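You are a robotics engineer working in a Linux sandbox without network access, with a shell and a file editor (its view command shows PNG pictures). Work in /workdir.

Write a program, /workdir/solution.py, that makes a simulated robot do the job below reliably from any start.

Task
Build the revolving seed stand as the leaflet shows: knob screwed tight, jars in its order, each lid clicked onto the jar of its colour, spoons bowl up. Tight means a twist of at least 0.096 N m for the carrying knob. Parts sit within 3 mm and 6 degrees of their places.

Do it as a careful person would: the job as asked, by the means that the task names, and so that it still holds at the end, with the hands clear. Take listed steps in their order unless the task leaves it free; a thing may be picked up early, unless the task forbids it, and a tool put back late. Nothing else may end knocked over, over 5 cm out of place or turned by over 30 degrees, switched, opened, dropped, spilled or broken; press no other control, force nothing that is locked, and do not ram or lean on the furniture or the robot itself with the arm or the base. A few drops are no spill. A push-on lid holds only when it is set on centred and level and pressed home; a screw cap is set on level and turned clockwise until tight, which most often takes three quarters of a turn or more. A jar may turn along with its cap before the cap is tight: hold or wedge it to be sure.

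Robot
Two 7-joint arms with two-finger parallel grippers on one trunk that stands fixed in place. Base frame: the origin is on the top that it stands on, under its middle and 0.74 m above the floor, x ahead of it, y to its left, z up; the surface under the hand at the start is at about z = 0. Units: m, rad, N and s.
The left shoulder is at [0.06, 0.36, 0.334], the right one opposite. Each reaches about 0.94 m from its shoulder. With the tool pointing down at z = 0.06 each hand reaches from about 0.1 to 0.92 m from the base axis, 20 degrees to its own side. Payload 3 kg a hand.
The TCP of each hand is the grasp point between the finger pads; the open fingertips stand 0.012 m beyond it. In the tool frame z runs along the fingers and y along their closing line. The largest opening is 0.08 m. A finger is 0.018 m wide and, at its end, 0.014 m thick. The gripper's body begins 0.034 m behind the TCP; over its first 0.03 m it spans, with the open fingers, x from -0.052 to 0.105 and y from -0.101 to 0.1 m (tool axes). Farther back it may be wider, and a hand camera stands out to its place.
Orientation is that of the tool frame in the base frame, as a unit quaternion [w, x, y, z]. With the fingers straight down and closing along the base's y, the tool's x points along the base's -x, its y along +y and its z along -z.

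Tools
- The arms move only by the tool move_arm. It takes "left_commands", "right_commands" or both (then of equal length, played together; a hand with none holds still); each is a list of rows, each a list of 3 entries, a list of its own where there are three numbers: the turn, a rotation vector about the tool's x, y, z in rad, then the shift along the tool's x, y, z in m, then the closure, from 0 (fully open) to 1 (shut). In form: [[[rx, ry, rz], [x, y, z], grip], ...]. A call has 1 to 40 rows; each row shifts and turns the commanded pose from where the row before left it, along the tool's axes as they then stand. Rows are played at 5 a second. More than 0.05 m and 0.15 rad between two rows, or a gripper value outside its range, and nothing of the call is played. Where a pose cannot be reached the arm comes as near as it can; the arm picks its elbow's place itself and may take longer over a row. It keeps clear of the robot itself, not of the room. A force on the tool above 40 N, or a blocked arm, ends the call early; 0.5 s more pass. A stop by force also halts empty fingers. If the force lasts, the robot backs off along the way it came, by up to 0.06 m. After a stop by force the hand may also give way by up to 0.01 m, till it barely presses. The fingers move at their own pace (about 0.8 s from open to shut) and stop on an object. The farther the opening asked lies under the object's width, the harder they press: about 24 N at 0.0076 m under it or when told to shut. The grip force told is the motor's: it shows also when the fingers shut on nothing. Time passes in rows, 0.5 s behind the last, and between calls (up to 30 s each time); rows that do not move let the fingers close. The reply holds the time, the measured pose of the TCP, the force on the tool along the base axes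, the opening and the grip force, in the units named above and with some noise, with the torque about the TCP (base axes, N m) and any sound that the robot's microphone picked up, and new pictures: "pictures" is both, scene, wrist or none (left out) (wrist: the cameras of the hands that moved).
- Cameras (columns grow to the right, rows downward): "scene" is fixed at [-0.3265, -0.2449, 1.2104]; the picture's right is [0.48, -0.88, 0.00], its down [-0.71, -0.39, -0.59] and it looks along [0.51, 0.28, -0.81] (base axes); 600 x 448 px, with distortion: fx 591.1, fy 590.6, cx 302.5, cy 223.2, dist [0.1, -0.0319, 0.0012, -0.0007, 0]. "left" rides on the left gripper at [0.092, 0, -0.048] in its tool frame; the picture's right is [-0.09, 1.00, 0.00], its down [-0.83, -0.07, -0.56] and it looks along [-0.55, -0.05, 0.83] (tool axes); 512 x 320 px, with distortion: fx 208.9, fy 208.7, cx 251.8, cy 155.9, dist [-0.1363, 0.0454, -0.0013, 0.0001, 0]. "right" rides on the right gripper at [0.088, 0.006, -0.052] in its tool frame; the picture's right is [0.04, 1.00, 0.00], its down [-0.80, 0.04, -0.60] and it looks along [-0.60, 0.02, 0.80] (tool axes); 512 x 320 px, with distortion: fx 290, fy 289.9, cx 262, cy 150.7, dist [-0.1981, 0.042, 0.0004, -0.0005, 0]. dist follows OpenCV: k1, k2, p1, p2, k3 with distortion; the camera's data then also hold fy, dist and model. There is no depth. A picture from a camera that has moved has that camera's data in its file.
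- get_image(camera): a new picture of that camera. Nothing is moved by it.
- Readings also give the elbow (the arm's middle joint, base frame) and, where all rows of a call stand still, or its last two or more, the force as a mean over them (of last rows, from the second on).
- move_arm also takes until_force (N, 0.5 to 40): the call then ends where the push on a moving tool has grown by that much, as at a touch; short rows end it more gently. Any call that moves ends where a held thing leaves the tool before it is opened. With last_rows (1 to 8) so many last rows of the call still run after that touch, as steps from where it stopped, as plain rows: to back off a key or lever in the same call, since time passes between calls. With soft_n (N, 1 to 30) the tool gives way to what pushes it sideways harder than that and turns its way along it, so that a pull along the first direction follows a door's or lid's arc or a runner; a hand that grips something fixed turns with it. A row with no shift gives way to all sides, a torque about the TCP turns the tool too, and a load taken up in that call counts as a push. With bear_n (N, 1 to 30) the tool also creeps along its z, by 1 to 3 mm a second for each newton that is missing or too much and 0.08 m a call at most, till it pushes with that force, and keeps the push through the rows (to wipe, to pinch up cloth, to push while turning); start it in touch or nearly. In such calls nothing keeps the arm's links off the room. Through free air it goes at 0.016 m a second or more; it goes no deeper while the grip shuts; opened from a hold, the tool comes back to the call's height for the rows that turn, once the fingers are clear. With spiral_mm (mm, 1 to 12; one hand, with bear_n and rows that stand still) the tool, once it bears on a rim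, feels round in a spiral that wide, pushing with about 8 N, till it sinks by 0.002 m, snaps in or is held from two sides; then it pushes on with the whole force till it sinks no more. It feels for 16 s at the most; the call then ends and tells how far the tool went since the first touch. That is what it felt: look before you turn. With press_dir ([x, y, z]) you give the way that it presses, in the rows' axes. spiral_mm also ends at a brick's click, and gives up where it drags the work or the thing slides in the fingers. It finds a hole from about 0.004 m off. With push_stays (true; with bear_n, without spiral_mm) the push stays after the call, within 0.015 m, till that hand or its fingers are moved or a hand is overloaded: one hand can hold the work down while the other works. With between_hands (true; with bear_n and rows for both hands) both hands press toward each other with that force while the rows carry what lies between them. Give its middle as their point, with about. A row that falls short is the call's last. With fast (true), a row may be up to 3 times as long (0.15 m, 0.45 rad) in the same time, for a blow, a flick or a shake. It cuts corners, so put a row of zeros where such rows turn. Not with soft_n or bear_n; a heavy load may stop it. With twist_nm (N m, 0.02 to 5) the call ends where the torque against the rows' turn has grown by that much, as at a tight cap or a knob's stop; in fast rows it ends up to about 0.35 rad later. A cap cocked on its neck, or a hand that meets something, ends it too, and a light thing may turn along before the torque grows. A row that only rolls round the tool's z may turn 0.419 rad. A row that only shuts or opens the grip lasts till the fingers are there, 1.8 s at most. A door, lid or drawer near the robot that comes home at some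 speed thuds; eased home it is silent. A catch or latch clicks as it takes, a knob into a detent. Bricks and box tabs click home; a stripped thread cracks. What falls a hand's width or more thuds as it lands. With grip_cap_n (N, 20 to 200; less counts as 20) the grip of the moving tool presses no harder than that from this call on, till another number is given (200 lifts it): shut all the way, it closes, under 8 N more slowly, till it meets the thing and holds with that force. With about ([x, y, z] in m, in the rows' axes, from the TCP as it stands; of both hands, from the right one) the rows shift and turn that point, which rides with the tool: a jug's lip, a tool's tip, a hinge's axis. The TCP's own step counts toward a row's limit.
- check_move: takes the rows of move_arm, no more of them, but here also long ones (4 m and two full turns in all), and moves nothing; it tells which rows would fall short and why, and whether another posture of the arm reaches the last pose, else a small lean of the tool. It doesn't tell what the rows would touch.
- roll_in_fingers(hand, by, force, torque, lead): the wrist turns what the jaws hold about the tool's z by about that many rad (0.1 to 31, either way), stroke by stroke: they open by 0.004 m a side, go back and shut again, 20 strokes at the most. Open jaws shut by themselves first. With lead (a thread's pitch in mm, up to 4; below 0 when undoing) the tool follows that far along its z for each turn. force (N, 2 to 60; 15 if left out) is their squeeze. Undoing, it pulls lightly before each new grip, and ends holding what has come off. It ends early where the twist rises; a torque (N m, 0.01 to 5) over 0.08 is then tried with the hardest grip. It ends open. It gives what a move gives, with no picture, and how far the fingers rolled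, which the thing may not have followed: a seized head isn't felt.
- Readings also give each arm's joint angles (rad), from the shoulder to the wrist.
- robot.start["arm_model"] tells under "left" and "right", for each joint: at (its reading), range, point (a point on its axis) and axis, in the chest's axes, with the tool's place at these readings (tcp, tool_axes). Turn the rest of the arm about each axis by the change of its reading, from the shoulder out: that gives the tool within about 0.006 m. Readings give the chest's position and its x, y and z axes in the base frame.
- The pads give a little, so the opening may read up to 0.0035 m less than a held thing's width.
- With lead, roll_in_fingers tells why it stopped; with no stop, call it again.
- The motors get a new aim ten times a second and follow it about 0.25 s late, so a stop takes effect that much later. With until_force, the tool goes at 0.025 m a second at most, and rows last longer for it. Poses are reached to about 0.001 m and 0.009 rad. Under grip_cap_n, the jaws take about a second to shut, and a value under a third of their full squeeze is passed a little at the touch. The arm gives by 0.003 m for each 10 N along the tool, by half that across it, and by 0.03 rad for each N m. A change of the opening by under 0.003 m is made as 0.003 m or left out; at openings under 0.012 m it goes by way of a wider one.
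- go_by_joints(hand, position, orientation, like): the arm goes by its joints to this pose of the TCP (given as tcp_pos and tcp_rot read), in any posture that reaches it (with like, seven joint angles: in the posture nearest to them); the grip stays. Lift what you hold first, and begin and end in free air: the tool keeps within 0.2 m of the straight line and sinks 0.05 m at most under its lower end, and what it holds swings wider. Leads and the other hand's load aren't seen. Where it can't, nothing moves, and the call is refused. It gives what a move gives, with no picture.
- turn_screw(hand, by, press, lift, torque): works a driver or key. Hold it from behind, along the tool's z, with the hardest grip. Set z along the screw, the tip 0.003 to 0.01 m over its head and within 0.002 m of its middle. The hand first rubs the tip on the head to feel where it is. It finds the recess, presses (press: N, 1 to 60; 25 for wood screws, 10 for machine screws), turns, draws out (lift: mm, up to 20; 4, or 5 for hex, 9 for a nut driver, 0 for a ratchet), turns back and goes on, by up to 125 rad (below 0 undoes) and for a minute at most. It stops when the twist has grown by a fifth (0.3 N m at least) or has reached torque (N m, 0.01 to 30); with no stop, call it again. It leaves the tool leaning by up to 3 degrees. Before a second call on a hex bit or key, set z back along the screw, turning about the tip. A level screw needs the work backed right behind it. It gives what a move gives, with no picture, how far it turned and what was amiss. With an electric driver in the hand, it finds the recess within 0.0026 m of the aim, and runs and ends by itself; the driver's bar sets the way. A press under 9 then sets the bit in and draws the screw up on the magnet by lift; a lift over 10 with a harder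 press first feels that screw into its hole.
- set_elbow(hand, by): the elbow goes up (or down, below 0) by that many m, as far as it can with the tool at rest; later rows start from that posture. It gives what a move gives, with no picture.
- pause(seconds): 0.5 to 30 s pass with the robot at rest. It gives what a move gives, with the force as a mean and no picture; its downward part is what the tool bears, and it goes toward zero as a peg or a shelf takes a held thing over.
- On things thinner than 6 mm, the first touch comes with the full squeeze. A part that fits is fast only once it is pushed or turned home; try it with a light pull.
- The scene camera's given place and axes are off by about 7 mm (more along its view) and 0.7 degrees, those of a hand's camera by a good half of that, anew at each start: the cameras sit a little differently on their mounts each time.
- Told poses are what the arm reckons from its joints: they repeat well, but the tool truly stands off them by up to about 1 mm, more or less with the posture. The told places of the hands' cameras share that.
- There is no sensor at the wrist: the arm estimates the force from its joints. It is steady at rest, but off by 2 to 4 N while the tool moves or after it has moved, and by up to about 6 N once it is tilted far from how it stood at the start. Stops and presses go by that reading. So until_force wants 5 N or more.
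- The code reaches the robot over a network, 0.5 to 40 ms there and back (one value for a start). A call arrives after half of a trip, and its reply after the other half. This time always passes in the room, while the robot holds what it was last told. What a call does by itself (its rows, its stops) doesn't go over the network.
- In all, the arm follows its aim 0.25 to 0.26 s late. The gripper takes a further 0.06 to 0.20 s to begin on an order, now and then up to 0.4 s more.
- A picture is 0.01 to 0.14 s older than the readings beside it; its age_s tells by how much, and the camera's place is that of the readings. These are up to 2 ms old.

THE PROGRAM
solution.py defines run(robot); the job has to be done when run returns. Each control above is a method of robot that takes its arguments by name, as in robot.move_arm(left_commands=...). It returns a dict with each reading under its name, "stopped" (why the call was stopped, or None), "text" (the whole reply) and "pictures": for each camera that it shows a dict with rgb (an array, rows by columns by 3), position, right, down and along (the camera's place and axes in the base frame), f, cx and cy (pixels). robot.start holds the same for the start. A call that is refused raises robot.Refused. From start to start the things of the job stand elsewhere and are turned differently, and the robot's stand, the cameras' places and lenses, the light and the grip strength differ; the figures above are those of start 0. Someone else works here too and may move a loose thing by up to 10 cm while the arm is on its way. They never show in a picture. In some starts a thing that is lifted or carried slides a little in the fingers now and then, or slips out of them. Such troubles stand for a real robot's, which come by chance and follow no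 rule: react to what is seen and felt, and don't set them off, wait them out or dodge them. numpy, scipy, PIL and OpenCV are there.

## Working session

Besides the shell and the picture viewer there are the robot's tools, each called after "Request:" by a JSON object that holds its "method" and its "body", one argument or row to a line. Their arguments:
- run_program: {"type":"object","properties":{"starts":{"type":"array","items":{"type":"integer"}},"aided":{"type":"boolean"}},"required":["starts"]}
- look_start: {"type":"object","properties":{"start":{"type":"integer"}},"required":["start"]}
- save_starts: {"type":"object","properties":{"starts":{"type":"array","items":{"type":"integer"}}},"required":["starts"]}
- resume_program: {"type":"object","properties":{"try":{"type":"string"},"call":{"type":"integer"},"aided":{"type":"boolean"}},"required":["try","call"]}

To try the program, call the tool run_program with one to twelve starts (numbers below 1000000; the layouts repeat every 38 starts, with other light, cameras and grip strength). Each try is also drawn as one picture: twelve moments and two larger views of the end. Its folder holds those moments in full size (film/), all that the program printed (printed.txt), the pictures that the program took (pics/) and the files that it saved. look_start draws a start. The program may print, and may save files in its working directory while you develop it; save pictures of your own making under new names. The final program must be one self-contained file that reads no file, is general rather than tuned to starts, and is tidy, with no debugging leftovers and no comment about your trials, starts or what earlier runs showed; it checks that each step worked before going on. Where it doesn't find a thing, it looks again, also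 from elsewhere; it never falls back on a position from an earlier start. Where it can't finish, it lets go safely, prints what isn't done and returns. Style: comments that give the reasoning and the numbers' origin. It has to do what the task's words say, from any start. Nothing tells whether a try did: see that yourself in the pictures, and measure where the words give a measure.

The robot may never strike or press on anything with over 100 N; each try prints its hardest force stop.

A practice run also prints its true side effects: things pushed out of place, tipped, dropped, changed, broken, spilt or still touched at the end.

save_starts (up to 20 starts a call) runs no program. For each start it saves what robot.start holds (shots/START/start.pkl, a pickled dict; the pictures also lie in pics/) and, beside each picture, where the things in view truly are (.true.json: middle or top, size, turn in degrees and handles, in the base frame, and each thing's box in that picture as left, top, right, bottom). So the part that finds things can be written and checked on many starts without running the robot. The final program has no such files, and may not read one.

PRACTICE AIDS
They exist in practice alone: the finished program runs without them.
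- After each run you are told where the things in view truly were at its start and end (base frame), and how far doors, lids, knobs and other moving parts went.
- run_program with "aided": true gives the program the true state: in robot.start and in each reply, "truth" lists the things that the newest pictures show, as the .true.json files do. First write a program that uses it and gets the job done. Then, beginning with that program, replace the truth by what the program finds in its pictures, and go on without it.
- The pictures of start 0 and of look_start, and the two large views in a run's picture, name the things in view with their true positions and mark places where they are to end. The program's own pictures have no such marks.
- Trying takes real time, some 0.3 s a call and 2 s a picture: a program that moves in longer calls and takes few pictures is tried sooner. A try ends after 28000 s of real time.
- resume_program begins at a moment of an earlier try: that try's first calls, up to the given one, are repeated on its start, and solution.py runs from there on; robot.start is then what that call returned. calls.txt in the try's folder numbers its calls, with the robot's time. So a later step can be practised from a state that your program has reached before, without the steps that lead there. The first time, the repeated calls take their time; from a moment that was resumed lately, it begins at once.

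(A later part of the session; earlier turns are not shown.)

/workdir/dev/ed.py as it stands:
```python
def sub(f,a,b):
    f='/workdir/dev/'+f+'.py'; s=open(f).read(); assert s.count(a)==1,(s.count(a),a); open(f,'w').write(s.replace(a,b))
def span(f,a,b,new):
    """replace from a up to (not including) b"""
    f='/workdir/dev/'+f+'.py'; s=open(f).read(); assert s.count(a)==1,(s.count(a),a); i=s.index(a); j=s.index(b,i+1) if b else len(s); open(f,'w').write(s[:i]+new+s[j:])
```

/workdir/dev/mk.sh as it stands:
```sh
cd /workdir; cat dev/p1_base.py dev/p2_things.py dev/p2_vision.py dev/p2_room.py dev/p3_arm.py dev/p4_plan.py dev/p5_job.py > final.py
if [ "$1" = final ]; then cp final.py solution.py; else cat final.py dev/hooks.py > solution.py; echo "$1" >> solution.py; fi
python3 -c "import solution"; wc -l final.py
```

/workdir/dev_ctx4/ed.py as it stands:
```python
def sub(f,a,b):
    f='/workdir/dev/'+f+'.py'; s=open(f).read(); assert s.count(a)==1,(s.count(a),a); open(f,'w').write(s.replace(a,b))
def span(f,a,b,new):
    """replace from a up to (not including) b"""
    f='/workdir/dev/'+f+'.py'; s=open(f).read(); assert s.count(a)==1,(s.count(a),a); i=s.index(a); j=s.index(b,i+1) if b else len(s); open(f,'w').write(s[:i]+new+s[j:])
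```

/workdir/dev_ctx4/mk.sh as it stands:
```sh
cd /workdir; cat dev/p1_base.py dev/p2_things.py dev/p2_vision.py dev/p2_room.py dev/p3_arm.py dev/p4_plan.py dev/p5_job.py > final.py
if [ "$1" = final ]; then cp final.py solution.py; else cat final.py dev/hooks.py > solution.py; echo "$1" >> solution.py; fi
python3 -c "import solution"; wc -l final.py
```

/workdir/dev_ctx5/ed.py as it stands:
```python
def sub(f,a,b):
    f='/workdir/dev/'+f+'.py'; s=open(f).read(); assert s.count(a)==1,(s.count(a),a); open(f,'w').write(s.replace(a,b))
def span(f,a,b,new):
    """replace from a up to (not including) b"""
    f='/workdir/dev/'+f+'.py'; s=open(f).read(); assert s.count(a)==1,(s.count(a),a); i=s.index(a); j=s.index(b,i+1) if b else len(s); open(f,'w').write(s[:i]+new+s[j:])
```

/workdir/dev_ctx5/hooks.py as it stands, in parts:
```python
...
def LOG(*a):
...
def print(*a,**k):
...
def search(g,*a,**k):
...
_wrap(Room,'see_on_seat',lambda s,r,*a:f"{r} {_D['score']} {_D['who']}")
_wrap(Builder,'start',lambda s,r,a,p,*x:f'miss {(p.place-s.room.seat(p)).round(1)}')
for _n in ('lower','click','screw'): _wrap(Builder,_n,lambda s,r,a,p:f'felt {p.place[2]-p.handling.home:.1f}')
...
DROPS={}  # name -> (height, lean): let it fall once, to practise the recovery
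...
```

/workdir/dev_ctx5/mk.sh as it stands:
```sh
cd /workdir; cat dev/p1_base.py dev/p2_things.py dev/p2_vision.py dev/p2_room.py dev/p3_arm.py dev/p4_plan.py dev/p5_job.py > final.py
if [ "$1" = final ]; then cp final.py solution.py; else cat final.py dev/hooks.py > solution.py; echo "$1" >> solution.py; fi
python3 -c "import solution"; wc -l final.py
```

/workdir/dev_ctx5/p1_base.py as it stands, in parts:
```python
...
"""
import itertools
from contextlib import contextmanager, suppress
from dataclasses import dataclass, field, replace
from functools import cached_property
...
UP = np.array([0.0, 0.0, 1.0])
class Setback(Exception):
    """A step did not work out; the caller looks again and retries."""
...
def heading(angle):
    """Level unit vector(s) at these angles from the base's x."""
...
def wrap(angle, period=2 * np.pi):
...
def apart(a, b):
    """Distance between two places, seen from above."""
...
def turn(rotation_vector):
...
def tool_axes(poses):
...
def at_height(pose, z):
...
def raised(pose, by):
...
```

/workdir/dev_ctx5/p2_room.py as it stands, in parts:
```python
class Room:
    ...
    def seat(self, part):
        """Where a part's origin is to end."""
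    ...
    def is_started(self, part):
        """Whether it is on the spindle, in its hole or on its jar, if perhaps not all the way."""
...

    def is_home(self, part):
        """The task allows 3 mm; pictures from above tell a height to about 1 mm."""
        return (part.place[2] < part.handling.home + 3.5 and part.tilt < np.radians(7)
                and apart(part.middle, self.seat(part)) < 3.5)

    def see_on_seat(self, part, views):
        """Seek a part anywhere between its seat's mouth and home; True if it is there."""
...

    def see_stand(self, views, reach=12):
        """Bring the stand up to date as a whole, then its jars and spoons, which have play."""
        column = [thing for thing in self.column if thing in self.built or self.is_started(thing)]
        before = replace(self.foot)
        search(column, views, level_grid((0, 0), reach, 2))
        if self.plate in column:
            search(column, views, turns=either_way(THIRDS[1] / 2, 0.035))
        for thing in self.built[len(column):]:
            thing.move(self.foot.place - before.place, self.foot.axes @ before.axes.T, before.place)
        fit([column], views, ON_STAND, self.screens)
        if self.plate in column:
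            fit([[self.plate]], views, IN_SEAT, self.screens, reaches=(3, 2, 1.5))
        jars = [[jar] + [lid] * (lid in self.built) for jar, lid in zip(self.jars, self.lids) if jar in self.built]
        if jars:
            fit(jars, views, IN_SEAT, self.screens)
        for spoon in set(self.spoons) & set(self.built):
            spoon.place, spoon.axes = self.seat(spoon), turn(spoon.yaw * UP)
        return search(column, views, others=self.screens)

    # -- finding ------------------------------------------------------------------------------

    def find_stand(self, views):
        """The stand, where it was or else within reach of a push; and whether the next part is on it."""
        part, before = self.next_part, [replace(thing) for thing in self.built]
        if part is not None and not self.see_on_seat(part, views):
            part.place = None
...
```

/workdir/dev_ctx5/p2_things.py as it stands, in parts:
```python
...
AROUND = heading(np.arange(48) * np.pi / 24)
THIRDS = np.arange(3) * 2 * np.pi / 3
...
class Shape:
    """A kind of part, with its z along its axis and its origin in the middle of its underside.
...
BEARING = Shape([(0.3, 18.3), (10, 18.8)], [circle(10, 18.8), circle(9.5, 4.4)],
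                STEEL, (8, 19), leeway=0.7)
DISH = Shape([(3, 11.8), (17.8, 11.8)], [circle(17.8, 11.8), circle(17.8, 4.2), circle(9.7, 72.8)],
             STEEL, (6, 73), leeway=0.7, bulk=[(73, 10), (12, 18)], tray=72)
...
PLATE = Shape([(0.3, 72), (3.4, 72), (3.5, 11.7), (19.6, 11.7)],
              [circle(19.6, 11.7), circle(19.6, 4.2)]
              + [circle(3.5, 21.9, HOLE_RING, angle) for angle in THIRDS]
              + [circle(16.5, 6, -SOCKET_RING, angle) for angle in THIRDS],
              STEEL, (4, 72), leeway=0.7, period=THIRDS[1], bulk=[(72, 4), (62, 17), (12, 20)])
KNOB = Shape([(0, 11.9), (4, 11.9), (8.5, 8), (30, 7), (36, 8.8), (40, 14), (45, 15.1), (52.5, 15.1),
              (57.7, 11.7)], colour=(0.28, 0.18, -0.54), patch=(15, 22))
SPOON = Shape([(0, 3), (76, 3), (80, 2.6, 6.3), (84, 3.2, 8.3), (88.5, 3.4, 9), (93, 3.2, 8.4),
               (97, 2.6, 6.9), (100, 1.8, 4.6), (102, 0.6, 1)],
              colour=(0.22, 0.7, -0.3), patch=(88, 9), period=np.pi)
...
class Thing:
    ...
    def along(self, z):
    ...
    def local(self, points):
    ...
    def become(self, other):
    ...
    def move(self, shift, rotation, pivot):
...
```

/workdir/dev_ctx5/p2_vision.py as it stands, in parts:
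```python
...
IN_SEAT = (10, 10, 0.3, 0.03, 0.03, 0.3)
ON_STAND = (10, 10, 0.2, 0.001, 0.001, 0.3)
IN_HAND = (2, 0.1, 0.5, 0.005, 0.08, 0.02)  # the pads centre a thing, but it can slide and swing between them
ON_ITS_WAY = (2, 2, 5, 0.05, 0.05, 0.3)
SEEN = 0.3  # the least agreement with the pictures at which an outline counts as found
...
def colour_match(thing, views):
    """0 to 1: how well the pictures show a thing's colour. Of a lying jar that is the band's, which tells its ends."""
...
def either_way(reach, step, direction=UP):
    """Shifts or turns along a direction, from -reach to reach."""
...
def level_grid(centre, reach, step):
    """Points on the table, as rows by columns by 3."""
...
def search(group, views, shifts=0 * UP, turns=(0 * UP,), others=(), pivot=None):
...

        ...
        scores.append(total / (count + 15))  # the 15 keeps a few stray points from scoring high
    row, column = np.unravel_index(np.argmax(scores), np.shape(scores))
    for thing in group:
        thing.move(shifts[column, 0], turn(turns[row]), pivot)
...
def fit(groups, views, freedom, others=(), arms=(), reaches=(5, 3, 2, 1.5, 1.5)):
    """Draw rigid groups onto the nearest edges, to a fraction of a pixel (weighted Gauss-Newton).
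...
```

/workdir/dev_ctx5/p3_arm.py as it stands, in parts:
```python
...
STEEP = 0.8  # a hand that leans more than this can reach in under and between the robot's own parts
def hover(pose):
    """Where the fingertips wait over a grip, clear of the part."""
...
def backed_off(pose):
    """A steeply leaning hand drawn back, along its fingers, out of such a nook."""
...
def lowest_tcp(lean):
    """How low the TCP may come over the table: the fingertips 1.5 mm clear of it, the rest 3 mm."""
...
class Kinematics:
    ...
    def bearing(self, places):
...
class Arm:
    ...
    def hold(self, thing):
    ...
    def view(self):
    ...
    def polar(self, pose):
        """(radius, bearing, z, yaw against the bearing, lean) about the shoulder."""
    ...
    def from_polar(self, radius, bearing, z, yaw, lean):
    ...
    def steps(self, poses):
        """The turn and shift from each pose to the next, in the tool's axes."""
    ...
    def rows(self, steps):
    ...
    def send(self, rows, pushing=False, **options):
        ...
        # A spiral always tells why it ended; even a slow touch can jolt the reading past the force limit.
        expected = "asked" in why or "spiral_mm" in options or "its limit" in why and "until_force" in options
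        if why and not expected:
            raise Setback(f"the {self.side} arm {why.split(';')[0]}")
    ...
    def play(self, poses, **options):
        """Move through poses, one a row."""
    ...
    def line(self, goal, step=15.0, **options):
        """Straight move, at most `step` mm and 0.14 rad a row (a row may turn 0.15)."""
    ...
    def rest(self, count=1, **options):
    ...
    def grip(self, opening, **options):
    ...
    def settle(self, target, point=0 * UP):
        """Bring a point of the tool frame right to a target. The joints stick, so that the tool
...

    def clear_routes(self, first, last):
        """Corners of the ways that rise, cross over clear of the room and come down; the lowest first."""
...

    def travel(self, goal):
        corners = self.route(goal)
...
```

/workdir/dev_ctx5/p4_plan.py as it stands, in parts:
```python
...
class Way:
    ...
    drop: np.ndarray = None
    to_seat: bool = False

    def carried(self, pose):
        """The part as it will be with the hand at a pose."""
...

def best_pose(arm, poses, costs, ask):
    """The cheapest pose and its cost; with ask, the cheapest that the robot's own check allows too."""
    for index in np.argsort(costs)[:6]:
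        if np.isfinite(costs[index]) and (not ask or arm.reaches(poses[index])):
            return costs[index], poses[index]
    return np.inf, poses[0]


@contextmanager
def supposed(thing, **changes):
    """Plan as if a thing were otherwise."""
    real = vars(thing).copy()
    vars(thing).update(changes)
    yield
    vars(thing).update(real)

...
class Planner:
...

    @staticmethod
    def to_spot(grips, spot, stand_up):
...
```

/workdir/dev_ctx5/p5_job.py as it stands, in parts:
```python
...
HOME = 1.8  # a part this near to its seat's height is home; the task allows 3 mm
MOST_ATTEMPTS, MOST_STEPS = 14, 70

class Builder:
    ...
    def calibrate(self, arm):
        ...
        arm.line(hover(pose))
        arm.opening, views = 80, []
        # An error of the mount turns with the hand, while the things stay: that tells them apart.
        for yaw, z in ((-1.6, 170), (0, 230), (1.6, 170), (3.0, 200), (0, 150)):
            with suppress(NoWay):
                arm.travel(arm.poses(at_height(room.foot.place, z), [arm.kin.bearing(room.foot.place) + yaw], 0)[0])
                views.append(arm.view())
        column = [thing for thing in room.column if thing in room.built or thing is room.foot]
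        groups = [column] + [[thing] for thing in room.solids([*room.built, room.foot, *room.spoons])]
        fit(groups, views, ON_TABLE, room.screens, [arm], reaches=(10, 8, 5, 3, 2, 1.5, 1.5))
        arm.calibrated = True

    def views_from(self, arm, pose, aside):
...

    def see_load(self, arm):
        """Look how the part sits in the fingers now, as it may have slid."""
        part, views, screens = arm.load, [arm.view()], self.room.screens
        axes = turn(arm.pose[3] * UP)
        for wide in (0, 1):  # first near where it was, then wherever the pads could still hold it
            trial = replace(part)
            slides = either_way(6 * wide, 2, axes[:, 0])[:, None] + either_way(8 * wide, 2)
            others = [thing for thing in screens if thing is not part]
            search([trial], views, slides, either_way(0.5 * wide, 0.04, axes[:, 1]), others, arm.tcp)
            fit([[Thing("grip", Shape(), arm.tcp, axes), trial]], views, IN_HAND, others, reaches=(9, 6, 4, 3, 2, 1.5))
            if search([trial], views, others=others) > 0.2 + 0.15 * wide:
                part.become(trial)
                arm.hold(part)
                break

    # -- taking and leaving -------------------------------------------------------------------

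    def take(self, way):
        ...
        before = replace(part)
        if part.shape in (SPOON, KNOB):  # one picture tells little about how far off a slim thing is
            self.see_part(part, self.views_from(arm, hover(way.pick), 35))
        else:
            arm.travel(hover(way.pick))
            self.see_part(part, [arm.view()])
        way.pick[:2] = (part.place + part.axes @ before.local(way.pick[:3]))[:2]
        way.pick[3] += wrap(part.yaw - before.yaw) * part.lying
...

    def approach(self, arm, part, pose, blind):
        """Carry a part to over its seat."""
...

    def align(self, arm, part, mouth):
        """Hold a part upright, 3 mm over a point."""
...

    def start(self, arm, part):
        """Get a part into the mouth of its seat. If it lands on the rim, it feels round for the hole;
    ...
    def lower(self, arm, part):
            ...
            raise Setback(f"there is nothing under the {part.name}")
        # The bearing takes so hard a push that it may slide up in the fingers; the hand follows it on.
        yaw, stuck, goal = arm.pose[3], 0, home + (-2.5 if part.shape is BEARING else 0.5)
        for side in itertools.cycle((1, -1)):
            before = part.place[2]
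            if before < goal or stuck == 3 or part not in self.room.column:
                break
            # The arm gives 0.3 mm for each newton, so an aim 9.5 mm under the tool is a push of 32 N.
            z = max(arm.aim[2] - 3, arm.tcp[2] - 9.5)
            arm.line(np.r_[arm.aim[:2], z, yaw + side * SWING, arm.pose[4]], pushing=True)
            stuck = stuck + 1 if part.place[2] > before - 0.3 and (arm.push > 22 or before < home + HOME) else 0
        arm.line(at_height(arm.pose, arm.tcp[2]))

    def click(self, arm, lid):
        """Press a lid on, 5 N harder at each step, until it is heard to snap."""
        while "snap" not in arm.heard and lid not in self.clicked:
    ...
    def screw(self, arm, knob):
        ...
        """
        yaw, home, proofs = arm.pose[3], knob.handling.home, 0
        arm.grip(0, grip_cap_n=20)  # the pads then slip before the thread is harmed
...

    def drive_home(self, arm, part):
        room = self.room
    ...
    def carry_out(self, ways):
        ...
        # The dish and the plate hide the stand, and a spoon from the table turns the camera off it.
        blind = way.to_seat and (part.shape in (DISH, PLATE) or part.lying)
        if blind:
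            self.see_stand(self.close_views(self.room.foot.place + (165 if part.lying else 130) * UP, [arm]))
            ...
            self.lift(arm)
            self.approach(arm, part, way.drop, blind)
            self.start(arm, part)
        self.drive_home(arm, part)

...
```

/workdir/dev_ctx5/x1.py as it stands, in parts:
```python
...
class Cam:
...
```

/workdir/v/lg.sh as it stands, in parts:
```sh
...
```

```bash
cd /workdir && cat > /tmp/e.py <<'E'
import sys; sys.path.insert(0,'/workdir/dev')
from ed import *
# --- vision
sub('p2_vision','''IN_HAND = (2, 0.1, 0.5, 0.005, 0.08, 0.02)  # the pads centre a thing, but it can slide and swing between them
''','''IN_HAND = (1, 0.1, 0.2, 0.003, 0.003, 0.02)  # the pads centre a thing, but it can slide between them
SWUNG = (2, 0.1, 0.5, 0.005, 0.08, 0.02)  # and a long one swings at a touch
''')
sub('p2_vision','''    row, column = np.unravel_index(np.argmax(scores), np.shape(scores))
''','''    far = np.linalg.norm(shifts[:, 0, :2], axis=1)  # of two places that are about as good, the nearer wins
    row, column = np.unravel_index(np.argmax(scores - 0.006 * far.clip(0, 10)), np.shape(scores))
''')
# --- room
span('p2_room','    def is_home','    def see_on_seat','''    def is_home(self, part):
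        """The task allows 3 mm; pictures from above tell a height to about 1 mm."""
        return (part.place[2] < part.handling.home + 3.5 and part.tilt < np.radians(7)
                and (part in self.column or apart(part.middle, self.seat(part)) < 3.5))

''')
span('p2_room','    def see_stand','    # -- finding','''    def see_stand(self, views, reach=12):
        """Bring the stand up to date as a whole, then its plate and jars, which have play."""
        stand = [part for part in self.parts if part in self.built or self.is_started(part)]
        for part in stand[1:len(self.column)]:
            part.place = at_height(self.seat(part), part.place[2])
        search(stand, views, level_grid((0, 0), reach, 2), others=self.screens)
        if self.plate in stand:
            search(stand, views, turns=either_way(THIRDS[1] / 2, 0.035), others=self.screens)
            # After a third of a turn the outline is the same; the jars' colours tell which third it is.
            third = max(map(turn, np.outer(THIRDS, UP)), key=lambda rotation: sum(
                colour_match(replace(part).move(0, rotation, self.foot.place), views)
                for part in stand if part in self.jars + self.lids) + 0.05 * np.trace(rotation))
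            for part in stand:
                part.move(0, third, self.foot.place)
        fit([stand], views, ON_STAND, self.screens)
        if self.plate in stand:
            fit([[self.plate]], views, IN_SEAT, self.screens, reaches=(2, 1.5))
        jars = [[jar] + [lid] * (lid in self.built) for jar, lid in zip(self.jars, self.lids) if jar in self.built]
        if jars:
            fit(jars, views, IN_SEAT, self.screens, reaches=(3, 2, 1.5))
        for spoon in set(self.spoons) & set(self.built):
            spoon.place, spoon.axes = self.seat(spoon), turn(spoon.yaw * UP)
        return search(stand, views, others=self.screens)

''')
# --- arm
sub('p3_arm','''        expected = "asked" in why or "spiral_mm" in options or "its limit" in why and "until_force" in options
''','''        expected = ("asked" in why or "spiral_mm" in options
                    or "its limit" in why and (pushing or "until_force" in options))
''')
span('p3_arm','    def clear_routes','    def travel','''    def kept_low(self, start, a, b, end):
        """A straight crossing that rises only where it has to: a load that slips then has less far to fall."""
        corners, path = [start], np.linspace(a, b, 40)
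        for z in np.arange(start[2], a[2] - 20, 45):
            low = [at_height(corner, z) for corner in path]
            slack, gap = self.clearance([self.from_polar(*corner) for corner in low], 0, [self.load], self.load_points())
            count = np.cumprod((slack > 0.03) & (gap > 14)).sum() - 3
            if count > 0:
                corners, path = corners + [low[0], low[count]], path[count:]
        return [*corners, path[0], b, end]

    def clear_routes(self, first, last):
        """Corners of the ways that rise, cross over clear of the room and come down; the lowest first."""
        start, end = self.polar(first), self.polar(last)
        skip, load, lowest = [self.load], self.load_points(), max(start[2], end[2])
        for z in [lowest] + [z for z in (110, 140, 175, 215, 260, 320, 380) if z > lowest + 10]:
            a, b = at_height(start, z), at_height(end, z)
            ends = self.clearance([self.from_polar(*a), self.from_polar(*b)], self.opening, skip, load)
            # Straight on; or with all turning done in the roomy middle of the arm's reach, to which the hand
            # may have to go on an arc inside the mast, or before it rises all the way.
            middle = np.r_[450, np.clip((a[1] + b[1]) / 2, -0.7, 0.7), z]
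            via = [np.r_[middle, a[3], a[4] / 2], np.r_[middle, b[3], b[4] / 2]]
            arc_a, arc_b = (np.r_[pose[0], middle[1], pose[2:]] for pose in (a, b))
            low_a, low_b = (at_height(pose, np.clip(175, pose[2], z)) for pose in (start, end))
            for corners in ([a, b], [a, *via, b], [a, arc_a, *via, arc_b, b], [low_a, *via, low_b]):
                slack, gap = self.clearance(self.sweep(corners, 15), self.opening, skip, load)
                if slack.min() >= 0 and gap.min() >= np.clip(ends[1].min() - 2, 2, 15):
                    if self.load is not None and len(corners) == 2:
                        yield self.kept_low(start, a, b, end)
                    yield [start, *corners, end]

    def route(self, goal, then=()):
        """The lowest clear way to a pose that the robot's own check allows, with the poses `then`; or None."""
        here, ends = self.pose, [(self.pose, goal)]
        if max(here[4], goal[4]) > STEEP:
            ends.append((backed_off(here), backed_off(goal)))
        for first, last in ends:
            for crossing in itertools.islice(self.clear_routes(first, last), 4):
                corners = [self.polar(here), *crossing, self.polar(goal)]
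                poses = self.sweep(corners, 45)
                poses = poses[::-(len(poses) // 32 + 1)][::-1]
                verdict = self.robot.check_move(**self.rows(self.steps([*poses, *then])))["text"]
                short = re.search(r"fall short: row (\\d+)", verdict)
                if not short:
                    return corners
                if then and ("no clear posture" in verdict or int(short[1]) > len(poses)):
                    return None
        return None

    def reaches(self, pose, margin=0):
        """Whether the robot's own check lets the hand come down to a pose, and to those a margin beside it."""
        beside = [pose + np.r_[margin * way, 0, 0] for way in heading(THIRDS)]
        return self.route(hover(pose), [*map(hover, beside), *beside, pose]) is not None

''')
sub('p1_base','import itertools\n','import itertools\nimport re\n')
# --- plan
span('p4_plan','def best_pose','@contextmanager','''def best_pose(arm, poses, costs, ask):
    """The cheapest pose and its cost; with ask, the cheapest that the robot's own check allows too.

    A closer look shifts a pose by a few mm, so one at the very edge of the arm's reach costs extra.
    """
    best = np.inf, poses[0]
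    for cost, pose in ((costs[index], poses[index]) for index in np.argsort(costs)[:6]):
        if cost < best[0] and (not ask or arm.reaches(pose, margin=10)):
            return cost, pose
        if cost + 10 < best[0] and arm.reaches(pose):
            best = cost + 10, pose
    return best


''')
# --- job
span('p5_job','        arm.opening, views = 80, []','        column = [thing for thing in room.column if thing in room.built or','''        arm.opening, views = 80, []
        # An error of the mount turns with the hand, while the things stay: that tells them apart.
        for place, (yaw, z) in itertools.product((room.foot.place, spot),
                                                 ((-1.6, 170), (0, 230), (1.6, 170), (3.0, 200), (0, 150))):
            with suppress(NoWay):
                if len(views) < 5:
                    arm.travel(arm.poses(at_height(place, z), [arm.kin.bearing(place) + yaw], 0)[0])
                    views.append(arm.view())
        if len(views) < 3:
            raise Setback(f"the {arm.side} camera has too few views to be set right")
''')
span('p5_job','    def see_load','    # -- taking','''    def see_load(self, arm):
        """Look how the part sits in the fingers now: about as it did, unless it has clearly slid or swung."""
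        part, views, axes, found = arm.load, [arm.view()], turn(arm.pose[3] * UP), []
        others = [thing for thing in self.room.screens if thing is not part]
        for slide, swing, doubt in ((0, 0, 0), (8, 0, 0.1), (8, 0.5, 0.2)):
            trial = replace(part)
            search([trial], views, either_way(slide, 1, axes[:, 0])[:, None] + either_way(slide, 1),
                   either_way(swing, 0.04, axes[:, 1]), others, arm.tcp)
            fit([[Thing("grip", Shape(), arm.tcp, axes), trial]], views, SWUNG if part.shape is SPOON else IN_HAND,
                others, reaches=(6, 4, 3, 2, 1.5))
            found.append((search([trial], views, others=others) - doubt, trial))
        agreement, trial = max(found, key=lambda sighting: sighting[0])
        if agreement > 0.2:
            part.become(trial)
            arm.hold(part)

''')
sub('p5_job','''        if part.shape in (SPOON, KNOB):  # one picture tells little about how far off a slim thing is
            self.see_part(part, self.views_from(arm, hover(way.pick), 35))
        else:
            arm.travel(hover(way.pick))
            self.see_part(part, [arm.view()])
''','''        self.see_part(part, self.views_from(arm, hover(way.pick), 35))
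''')
span('p5_job','    def start(','    @staticmethod','''    def start(self, arm, part, pose, blind):
        """Get a part well into its seat. If it lands on the rim, it feels round for the hole;
        a spoon would only swing in the fingers, so that is lifted and tried 2.5 mm aside instead."""
        handling, spoon = part.handling, part.shape is SPOON
        # A spoon beside its socket stands on the plate, 13 mm lower; a cocked jar gets about 6 mm in.
        well_in = handling.entry - (24 if spoon else 12 if part in self.room.jars else 1.5)
        for aside in [0, 0, *2.5 * AROUND[::8]][:8 if spoon else 3]:
            self.approach(arm, part, pose, blind)
            self.align(arm, part, at_height(self.room.seat(part), handling.entry) + aside)
            arm.sink(part.place[2] - well_in + 4.5, TOUCH, step=1.2)
            if not spoon and part.place[2] > well_in:
                arm.rest(10, bear_n=7, spiral_mm=4, press_dir=(-UP @ arm.aim_axes).tolist())
            if part.place[2] < well_in:
                return
            self.draw_out(arm, part)
        raise Setback(f"the {part.name} didn't go in")

''')
span('p5_job','''        # The bearing takes so hard a push''','    def click','''        # The bearing takes so hard a push that it may slide up in the fingers; the hand follows it on.
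        yaw, stuck, goal = arm.pose[3], 0, home + (-2.5 if part.shape is BEARING else 0.5)
        for side in [1, -1] * 30:
            before = part.place[2]
            if before < goal or stuck == 2 or part not in self.room.column:
                break
            # The arm gives 0.3 mm for each newton. The push grows to 30 N, but to 22 N where the seat is near.
            force = 22 if before < home + HOME else 30
            z = max(arm.aim[2] - np.clip(0.3 * (force - arm.push), -1, 3), arm.tcp[2] - 11)
            jolted = arm.line(np.r_[arm.aim[:2], z, yaw + side * SWING, arm.pose[4]], pushing=True)
            stuck = stuck + 1 if part.place[2] > before - 0.3 and (jolted or arm.push > force - 8) else 0
        arm.line(at_height(arm.pose, arm.tcp[2]))

''')
span('p5_job','''        yaw, home, proofs = arm.pose[3]''','    def drive_home','''        handling, yaw, proofs = knob.handling, arm.pose[3], 0
        to_go = knob.place[2] - handling.home
        arm.grip(0, grip_cap_n=20)  # the pads then slip before the thread is harmed
        for _ in range(34):  # the thread takes 6 turns; the rest is for it to catch
            goal = np.r_[arm.aim[:2], arm.tcp[2] - 1, yaw - STROKE, 0]
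            if to_go > 4.5:  # it is pressed on until the thread has surely caught
                arm.line(goal, pushing=True, bear_n=8)
            elif arm.line(goal, pushing=True, twist_nm=0.2):
                arm.line(arm.pose - [0, 0, 0, 0.12, 0], pushing=True)
            to_go = max(to_go - PITCH * (yaw - arm.pose[3]) / (2 * np.pi), 0)
            loaded, head = arm.twist, at_height(arm.tcp, handling.home + handling.grip + to_go)
            arm.load = None
            arm.grip(handling.width + NARROW)
            twist = abs(loaded - arm.twist)
            proofs = proofs + 1 if twist > 0.13 and to_go < 4.5 else 0
            knob.place = at_height(knob.place, handling.home + to_go)
            if proofs == 2:
                arm.rest(grip_cap_n=200)
                print(f"The knob is tight: it bore {twist:.2f} N m.")
                return
            arm.line(np.r_[head, yaw, 0])
            arm.settle(head)
            arm.grip(0)
            if abs(arm.width - handling.width) > 3:
                raise Setback("the knob has left the spindle")
            arm.hold(knob)
        raise Setback("the knob doesn't get tight")

''')
sub('p5_job','MOST_ATTEMPTS, MOST_STEPS = 14, 70','PITCH = 1.25  # of the spindle\'s M8 thread\nMOST_ATTEMPTS, MOST_STEPS = 16, 80')
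sub('p5_job','''            self.approach(arm, part, way.drop, blind)
            self.start(arm, part)
''','''            self.start(arm, part, way.drop, blind)
''')
E
python3 /tmp/e.py && sh dev/mk.sh ""; grep -h -o "fall short: row[^(]*(" runs/034*/log.txt | sed 's/[0-9][0-9]*/N/g' | sort | uniq -c | sort -rn | head -4; grep -h -o "fall short: [a-z]* " runs/034*/log.txt | sort | uniq -c
```

```text
1739 final.py
    103 fall short: row N, N, N, N, N, N, N, N (
     94 fall short: row N, N, N, N, N, N, N, N, N (
     72 fall short: row N, N, N, N, N, N, N (
     56 fall short: row N (
    519 fall short: row 
```

```bash
cd /workdir && cat > /tmp/e.py <<'E'
import sys; sys.path.insert(0,'/workdir/dev')
from ed import *
span('p5_job','    def approach(','    def align','''    def approach(self, way):
        """Carry a part to over its seat."""
        arm, part, room = way.arm, way.part, self.room
        top = max(thing.along(thing.shape.height)[2] for thing in room.built)
        above, seat = raised(way.drop, top + 12 - part.handling.home), room.seat(part)
        if not way.blind:
            self.see_stand(self.views_from(arm, above, 50))
        if apart(seat, room.seat(part)) > 6:
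            cost, way.drop = self.planner.seating(arm, part, way.drop[4], arm.in_hand.place)
            if np.isinf(cost):
                raise Setback(f"the {part.name}'s seat has moved out of reach")
        arm.travel(at_height(way.drop, above[2]))

''')
sub('p5_job','def start(self, arm, part, pose, blind):','def start(self, way):')
sub('p5_job','''        handling, spoon = part.handling, part.shape is SPOON
''','''        arm, part, handling, spoon = way.arm, way.part, way.part.handling, way.part.shape is SPOON
''')
sub('p5_job','self.approach(arm, part, pose, blind)','self.approach(way)')
sub('p5_job','self.start(arm, part, way.drop, blind)','self.start(way)')
sub('p5_job','''        blind = way.to_seat and (part.shape in (DISH, PLATE) or part.lying)
        if blind:''','''        way.blind = way.to_seat and (part.shape in (DISH, PLATE) or part.lying)
        if way.blind:''')
sub('p4_plan','''    to_seat: bool = False
''','''    to_seat: bool = False
    blind: bool = False  # the stand can't be seen with the part in hand
''')
sub('hooks',"lambda s,r,a,p,*x:f'miss {(p.place-s.room.seat(p)).round(1)}'","lambda s,r,w:f'miss {(w.part.place-s.room.seat(w.part)).round(1)}'")
E
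python3 /tmp/e.py; cat > dev/t_drag.py <<'E'
def build(s,troubles):
    room=s.room; s.survey(0); arm=s.arms[0]; s.arms[1].park(); s.calibrate(arm); s.planner.arms=[arm]
    def drag(part,point,yaw,lean,d,force):
        arm.opening=1
        pose=arm.poses(at_height(point,point[2]+lowest_tcp(lean)-1.5),[yaw],lean)[0]
        pose[:2]-=(tool_axes(pose)@[-9*np.sign(lean),0,12])[:2]
        arm.travel(hover(pose)); arm.sink(50,TOUCH); arm.sink(18,TOUCH,step=1.2)
        arm.line(arm.pose+np.r_[40*heading(d),0,0],4,pushing=True,bear_n=force,press_dir=(-UP@arm.aim_axes).tolist())
        arm.line(hover(arm.pose)); was=replace(part); part.tumbled=True; s.see_tumbled(part)
        LOG('! DRAG',part.name,'lean',lean,'rel',round(wrap(d-yaw),1),'asked',40*heading(d),'got',part.place-was.place,'at point',part.place+part.axes@was.local(point)-point)
    lid=min(room.lids,key=lambda l:apart(l.place,[380,0])); b=arm.kin.bearing(lid.place)
    def free(p): return max(ANY_YAW,key=lambda a:room.gap(p.surface+40*heading(a),[p]).min())
    for lean,off,f in ((0,0,6),(0.72,0,6),(0.72,14,10)):
        with suppress(Setback): drag(lid,lid.along(12)+off*heading(free(lid)),b+(1.5 if lean else 0),lean,free(lid),f)
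    sp=room.spoons[0]; DROPS[sp.name]=(115,0.1); w=cheapest(s.planner.grips(sp))[0]; w.drop=w.pick; s.take(w)
    with suppress(Setback): s.lift(arm)
    sp.place=at_height(arm.tcp,3); sp.axes=turn([0,1.57,0]); s.see_tumbled(sp)
    for lean,al,f in ((0,88,6),(0.72,88,6),(0,40,6),(0.72,20,6)):
        with suppress(Setback): drag(sp,at_height(sp.along(al),6),arm.kin.bearing(sp.place)+(1.5 if lean else 0),lean,free(sp),f)
Builder.build=build
E
sh dev/mk.sh "$(cat dev/t_drag.py)"
```

```text
1741 final.py
```

Request:
{"method": "run_program", "body": {
  "starts": [2,6],
  "aided": true
}}

```text
start 2: the program ran to its end; ended at 249 s after 295 calls; force stops 1, the hardest at 40 N; side effects: none; picture: runs/035_start2/film.png
truly, at the start (base frame, m): iron stand foot middle [0.322, 0.093, 0.038], turned -16.0 degrees; thrust bearing middle [0.181, -0.228, -0.002], turned -15.0 degrees; turning dish middle [0.499, 0.251, 0.002], turned -23.0 degrees; spacer sleeve middle [0.18, 0.151, 0.0], turned -77.0 degrees; jar plate middle [0.624, 0.414, 0.003], turned -126.0 degrees; green seed jar middle [0.076, -0.115, 0.024], turned -155.0 degrees; yellow seed jar middle [0.074, -0.19, 0.024], turned 82.0 degrees; pink seed jar middle [0.172, -0.041, 0.024], turned 97.0 degrees; seed spoon middle [0.413, -0.044, 0.052], turned -127.0 degrees; seed spoon middle [0.383, -0.084, 0.052], turned -127.0 degrees; seed spoon middle [0.353, -0.124, 0.052], turned -127.0 degrees; carrying knob middle [0.15, 0.044, 0.007], turned -24.0 degrees; green jar lid middle [0.423, 0.467, -0.001], turned 108.0 degrees; yellow jar lid middle [0.245, 0.275, -0.001], turned -91.0 degrees; pink jar lid middle [0.231, -0.102, -0.001], turned 18.0 degrees; leaflet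 middle [0.59, -0.056, 0.125], turned -125.0 degrees
truly, at the end (base frame, m): iron stand foot middle [0.322, 0.093, 0.038], turned -16.0 degrees; thrust bearing middle [0.181, -0.228, -0.002], turned -15.0 degrees; turning dish middle [0.499, 0.251, 0.002], turned -23.0 degrees; spacer sleeve middle [0.18, 0.151, 0.0], turned -77.0 degrees; jar plate middle [0.624, 0.414, 0.003], turned -126.0 degrees; green seed jar middle [0.076, -0.115, 0.024], turned -155.0 degrees; yellow seed jar middle [0.074, -0.19, 0.024], turned 82.0 degrees; pink seed jar middle [0.16, -0.041, 0.024], turned 96.0 degrees; seed spoon middle [0.424, -0.046, 0.052], turned -120.0 degrees; seed spoon middle [0.331, 0.374, -0.004], turned -100.0 degrees; seed spoon middle [0.375, -0.132, 0.052], turned -119.0 degrees; carrying knob middle [0.15, 0.044, 0.007], turned -24.0 degrees; green jar lid middle [0.423, 0.467, -0.001], turned 108.0 degrees; yellow jar lid middle [0.245, 0.275, -0.001], turned -91.0 degrees; pink jar lid middle [0.235, -0.153, -0.001], turned 18.0 degrees; steel canister lid middle [0.343, -0.49, 0.093], turned 98.0 degrees
Not done: foot, bearing, dish, sleeve, plate, knob, green jar, pink ja None

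start 6: the program ran to its end; ended at 255 s after 407 calls; force stops 0; side effects: none; picture: runs/035_start6/film.png
truly, at the start (base frame, m): iron stand foot middle [0.364, 0.038, 0.041], turned -76.0 degrees; thrust bearing middle [0.425, -0.067, 0.001], turned -101.0 degrees; turning dish middle [0.282, 0.47, 0.005], turned -79.0 degrees; spacer sleeve middle [0.252, 0.097, 0.003], turned -175.0 degrees; jar plate middle [0.369, 0.236, 0.006], turned -17.0 degrees; green seed jar middle [0.081, -0.093, 0.027], turned -81.0 degrees; yellow seed jar middle [0.131, 0.109, 0.027], turned -143.0 degrees; pink seed jar middle [0.29, -0.209, 0.027], turned 47.0 degrees; seed spoon middle [0.393, -0.134, 0.055], turned -79.0 degrees; seed spoon middle [0.403, -0.183, 0.055], turned -79.0 degrees; seed spoon middle [0.412, -0.232, 0.055], turned -97.0 degrees; carrying knob middle [0.264, -0.022, 0.01], turned -20.0 degrees; green jar lid middle [0.481, -0.19, 0.002], turned 67.0 degrees; yellow jar lid middle [0.28, -0.289, 0.002], turned -141.0 degrees; pink jar lid middle [0.469, 0.02, 0.002], turned -121.0 degrees; steel canister lid middle [0.76, -0.357, 0.096], turned 135.0 degrees
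truly, at the end (base frame, m): iron stand foot middle [0.364, 0.038, 0.041], turned -76.0 degrees; thrust bearing middle [0.472, -0.091, 0.001], turned -101.0 degrees; green seed jar middle [0.081, -0.093, 0.027], turned -81.0 degrees; yellow seed jar middle [0.131, 0.109, 0.027], turned -143.0 degrees; pink seed jar middle [0.255, -0.221, 0.027], turned 47.0 degrees; seed spoon middle [0.413, -0.129, 0.055], turned -84.0 degrees; seed spoon middle [0.417, -0.178, 0.055], turned -85.0 degrees; seed spoon middle [0.265, -0.131, -0.001], turned 130.0 degrees; carrying knob middle [0.264, -0.022, 0.01], turned -20.0 degrees; green jar lid middle [0.481, -0.19, 0.002], turned 67.0 degrees; yellow jar lid middle [0.28, -0.289, 0.002], turned -141.0 degrees
Not done: foot, bearing, dish, sleeve, plate, knob, green jar, pink ja None
```

```bash
cd /workdir && for s in 2 6; do grep -E ' ! |bear_n|===' runs/035_start$s/log.txt | sed 's/  */ /g' | cut -c1-200; done
```

```text
 73 108.5 . l 11 {'bear_n': 6} [ 229.3 -143.4 16.1] F [-1. -0. 5.] M 0.0 w 0.0 33.4 
 96 114.5 ! DRAG pink lid lean 0 rel -0.4 asked [ -0. -40. 0.] got [ -1.18 -34.84 0.02] at point [ -1.18 -34.84 0.02]
 101 127.0 . l 11 {'bear_n': 6} [ 190.5 -138.6 19. ] F [ 3. -1. 9.] M -0.06 w 0.0 0.0 
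 124 133.8 ! DRAG pink lid lean 0.72 rel 2.9 asked [-40. 0. 0.] got [-30.94 -1.98 0.01] at point [-30.94 -1.98 0.01]
 129 144.9 . l 11 {'bear_n': 10} [ 249.7 -155.1 19. ] F [-2. -0. 11.] M 0.06 w 0.0 29.7 
 152 151.8 ! DRAG pink lid lean 0.72 rel -0.5 asked [ 38.64 -10.35 0. ] got [ 37.32 -12.49 -0. ] at point [ 37.45 -11.96 -0. ]
 156 151.8 > take === spoon 1 left [382.6 -84.6 79.2 -2.4 0. ] -> [382.6 -84.6 79.2 -2.4 0. ] seat=False
 173 168.1 ! TEST DROP spoon 1 [381. 360. 115. -0.26 0.1 ] 2.071532601529071
 193 196.3 . l 10 {'bear_n': 6} [433.9 365.8 9.5] F [ 2. -4. 5.] M 0.14 w 0.0 22.4 
 204 203.4 ! DRAG spoon 1 lean 0 rel 2.1 asked [-20. 34.64 0. ] got [-19.57 34.53 -0.01] at point [-19.45 35.21 -0.02]
 209 216.6 . l 11 {'bear_n': 6} [395.3 367.8 12.6] F [ 6. -2. 6.] M -0.15 w 0.0 33.2 
 220 225.5 ! DRAG spoon 1 lean 0.72 rel 1.6 asked [-40. 0. 0.] got [-27.75 1.29 -0.03] at point [-27.72 1.43 -0.08]
 225 239.8 . l 11 {'bear_n': 6} [320.3 376.2 10.9] F [ 3. -1. 8.] M 0.05 w 0.0 33.2 
 286 242.2 ! see_tumbled the left arm finds no clear way score 0.07 spoon 1[340.6 316.2 8. ]t0.3 err[-28.2 -58. 55.2]T90
 73 105.3 . l 11 {'bear_n': 6} [489.5 -15.4 20.1] F [-2. 2. 6.] M -0.11 w 0.0 21.8 
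 108 111.2 ! DRAG pink lid lean 0 rel -0.4 asked [ 20. -34.64 0. ] got [ 19.23 -32.68 0.01] at point [ 19.23 -32.68 0.01]
 113 123.7 . l 11 {'bear_n': 6} [490.3 26. 23.1] F [-2. -3. 7.] M 0.08 w 0.0 33.1 
 154 130.4 ! DRAG pink lid lean 0.72 rel 0.8 asked [ 0. 40. 0.] got [ 0.46 37.31 -0. ] at point [ 0.46 37.31 -0. ]
 159 141.4 . l 11 {'bear_n': 10} [491.3 -27.9 22.6] F [0. 4. 7.] M 0.0 w 0.0 33.4 
 194 147.9 ! DRAG pink lid lean 0.72 rel -2.4 asked [ -0. -40. 0.] got [ 1.7 -38.99 0.01] at point [ 1.72 -38.99 0. ]
 203 147.9 > take === spoon 1 left [ 412.1 -233.3 79.5 -1.8 0.4] -> [ 412.1 -233.3 79.5 -1.8 0.4] seat=False
 217 162.1 ! TEST DROP spoon 1 [ 273. -120. 115. -1.83 0.1 ] 0.681921769769264
 261 188.5 . l 11 {'bear_n': 6} [325.6 -81.9 14.3] F [2. 1. 4.] M -0.25 w 0.0 33.3 
 296 194.3 ! DRAG spoon 1 lean 0 rel -1.8 asked [-38.64 -10.35 0. ] got [-37.93 -14.99 -0.02] at point [-42.95 -8.79 -0.04]
 301 204.7 . l 10 {'bear_n': 6} [ 293.3 -108. 26.5] F [-1. -0. -0.] M 0.06 w 0.0 33.2 
 336 211.1 ! DRAG spoon 1 lean 0.72 rel -2.7 asked [-28.28 -28.28 0. ] got [-1.13 0.34 0. ] at point [-0.64 -0.21 0. ]
 341 223.6 . l 10 {'bear_n': 6} [ 255.6 -140. 14.1] F [1. 2. 5.] M -0.09 w 0.0 33.5 
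 376 229.7 ! DRAG spoon 1 lean 0 rel -1.2 asked [-28.28 -28.28 0. ] got [-26.46 -25.69 0. ] at point [-26.48 -25.68 -0. ]
 381 240.3 . l 10 {'bear_n': 6} [ 207.6 -161.3 40.7] F [1. 0. 7.] M 0.15 w 0.0 33.6 
 404 246.6 ! DRAG spoon 1 lean 0.72 rel -3.1 asked [-38.64 -10.35 0. ] got [-0.73 -1.35 -0.01] at point [-0.71 -1.38 -0.02]
```

```bash
cd /workdir && cat > v/moved.py <<'E'
# moved.py run start : when did things move (truth in pics)
import pickle,sys,numpy as np
L=pickle.load(open(f'/workdir/runs/{sys.argv[1]}_start{sys.argv[2]}/log.pkl','rb')); seen={}; held=set()
for i,p in enumerate(L):
    for t in p['truth'] or []:
        c=np.array(t['centre'])*1000; k=seen.setdefault(t['name'],[])
        near=min(k,key=lambda q:np.linalg.norm(q[0]-c),default=None); d=near and np.linalg.norm(near[0]-c)
        if near and d<2.5: near[1]=p['n']; continue
        if near and abs(c[2]-near[0][2])<3 and i>12 and c[2]<60: print(t['name'],near[0],'->',c,'calls',near[1],p['n'])
        k.append([c,p['n']])
E
python3 v/moved.py 035 2; python3 v/moved.py 035 6; sh v/lg.sh 035 2 225 232 | cut -c1-260;  sh v/lg.sh 035 2 286 296 | cut -c1-260
```

```text
pink jar lid [ 231. -102.   -1.] -> [ 229. -138.   -1.] calls 68 91
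pink seed jar [172. -41.  24.] -> [160. -41.  24.] calls 94 119
pink jar lid [ 229. -138.   -1.] -> [ 198. -141.   -1.] calls 94 119
seed spoon [413. -44.  52.] -> [423. -45.  52.] calls 122 147
seed spoon [383. -84.  52.] -> [398. -88.  52.] calls 122 147
seed spoon [ 353. -124.   52.] -> [ 374. -132.   52.] calls 122 147
pink jar lid [ 229. -138.   -1.] -> [ 235. -153.   -1.] calls 94 147
spoon block [382. -82.   9.] -> [396. -87.   9.] calls 122 147
seed spoon [416. 339.  -4.] -> [397. 373.  -4.] calls 186 199
seed spoon [397. 373.  -4.] -> [369. 374.  -4.] calls 202 215
pink jar lid [469.  20.   2.] -> [488. -13.   2.] calls 68 103
thrust bearing [425. -67.   1.] -> [472. -91.   1.] calls 106 149
pink jar lid [469.  20.   2.] -> [489.  25.   2.] calls 68 149
pink jar lid [488. -13.   2.] -> [491. -14.   2.] calls 106 189
seed spoon [331. -92.  -1.] -> [ 292. -104.   -1.] calls 254 291
seed spoon [ 393. -134.   55.] -> [ 413. -129.   55.] calls 294 331
seed spoon [ 403. -183.   55.] -> [ 417. -178.   55.] calls 294 331
spoon block [ 401. -183.   12.] -> [ 414. -179.   12.] calls 294 331
seed spoon [ 292. -104.   -1.] -> [ 265. -131.   -1.] calls 334 371
pink seed jar [ 290. -209.   27.] -> [ 255. -221.   27.] calls 374 399
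 225 239.8 . l 11 {'bear_n': 6} [320.3 376.2 10.9] F [ 3. -1. 8.] M 0.05 w 0.0 33.2 
 226 242.2 . l 5 [319.2 375.9 69.5] F [ 2. -1. 0.] M -0.02 w 0.0 32.9 
 227 242.2 check left hand would fall short: row 2, 3, 4, 5, 6, 7, 8, 9, 10, 11, 12, 13, 14 (row 2: joint 6, 7 at its end (1 is at the shoulder); short by 0.024 m and 0.0 rad; another posture of the a
 228 242.2 check left hand would fall short: row 2, 3, 4, 5, 6, 7, 8, 9, 10, 11, 12, 13, 14, 15, 16, 17 (row 2: joint 6, 7 at its end (1 is at the shoulder); short by 0.025 m and 0.0 rad; another post
 229 242.2 check left hand would fall short: row 2, 3, 4, 5, 6, 7, 8, 9, 10, 11, 12, 13, 14, 15, 16, 17, 18, 19, 20 (row 2: joint 6, 7 at its end (1 is at the shoulder); short by 0.03 m and 0.0 rad; a
 230 242.2 check left hand would fall short: row 2, 3, 4, 5, 6, 7, 8, 9, 10, 11, 12, 13, 14, 15, 16, 17, 18, 19, 20, 21, 22, 23, 24, 25, 26, 27, 28 (row 2: joint 6, 7 at its end (1 is at the shoulder)
 231 242.2 check left hand would fall short: row 2, 3, 4, 5, 6, 7, 8, 9, 10, 11, 12, 13, 14 (row 2: joint 6, 7 at its end (1 is at the shoulder); short by 0.024 m and 0.0 rad; another posture of the a
 232 242.2 check left hand would fall short: row 2, 3, 4, 5, 6, 7, 8, 9, 10, 11, 12, 13, 14, 15, 16, 17 (row 2: joint 6, 7 at its end (1 is at the shoulder); short by 0.025 m and 0.0 rad; another post
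 286 242.2 check left hand would fall short: row 2, 3, 4, 5, 6, 7, 8 (row 2: joint 6, 7 at its end (1 is at the shoulder); short by 0.038 m and 0.0 rad; another posture of the arm reaches the last pos
 286 242.2 ! see_tumbled the left arm finds no clear way score 0.07 spoon 1[340.6 316.2 8. ]t0.3 err[-28.2 -58. 55.2]T90
 287 242.2 check left hand would fall short: row 2, 3, 4, 5, 6, 7, 8, 9, 10, 11, 12, 13, 14, 15, 16, 17, 18 (row 2: joint 6, 7 at its end (1 is at the shoulder); short by 0.03 m and 0.0 rad; another p
 288 242.2 check left hand would fall short: row 1, 2, 3, 4, 5, 6, 7, 8, 9, 10, 11, 12, 13, 14, 15, 16, 17 (row 1: joint 6, 7 at its end (1 is at the shoulder); short by 0.03 m and 0.0 rad; another po
 289 242.2 check left hand would fall short: row 1, 2, 3, 4, 5, 6, 7, 8, 9, 10, 11, 12, 13, 14, 15, 16, 17, 18 (row 1: joint 6, 7 at its end (1 is at the shoulder); short by 0.03 m and 0.0 rad; anothe
 290 242.2 check left hand would fall short: row 2, 3, 4, 5, 6, 7, 8, 9, 10, 11, 12, 13, 14, 15, 16, 17, 18, 19 (row 2: joint 6, 7 at its end (1 is at the shoulder); short by 0.038 m and 0.0 rad; anot
 291 248.6 . l 7 [318.6 376.1 111.3] F [0. 0. 1.] M 0.09 w 0.0 33.5 left hand out of reach, approached as far as the arm can: row 4 (row 4: joint 6, 7 at its end (1 is at the shoulder); short by 0.016
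 292 248.6 check left hand would fall short: row 1, 2, 3, 4, 5, 6, 11 (row 1: joint 6, 7 at its end (1 is at the shoulder); short by 0.042 m and 0.0 rad; another posture of the arm reaches the last po
 293 248.6 check left hand would fall short: row 1, 2, 3, 4, 5, 6, 7, 8, 9, 10, 11, 12, 18, 19 (row 1: joint 6, 7 at its end (1 is at the shoulder); short by 0.042 m and 0.0 rad; another posture of th
 294 248.6 check left hand would fall short: row 1, 2, 3, 4, 5, 6, 10, 11, 12, 13, 14, 18, 19 (row 1: joint 6, 7 at its end (1 is at the shoulder); short by 0.042 m and 0.0 rad; another posture of the
 295 249.4 . l 6 [318.5 377. 113.7] F [ 1. -1. 0.] M 0.01 w 0.0 33.1 left hand out of reach, approached as far as the arm can: row 1 (row 1: joint 6, 7 at its end (1 is at the shoulder); short by 0.01
 295 249.4 PRINT Not done: foot, bearing, dish, sleeve, plate, knob, green jar, pink jar, yellow jar, green lid, pink lid, yellow lid, spoon 1, spoon 2, spoon 3
 295 249.4 < cpu 25
```

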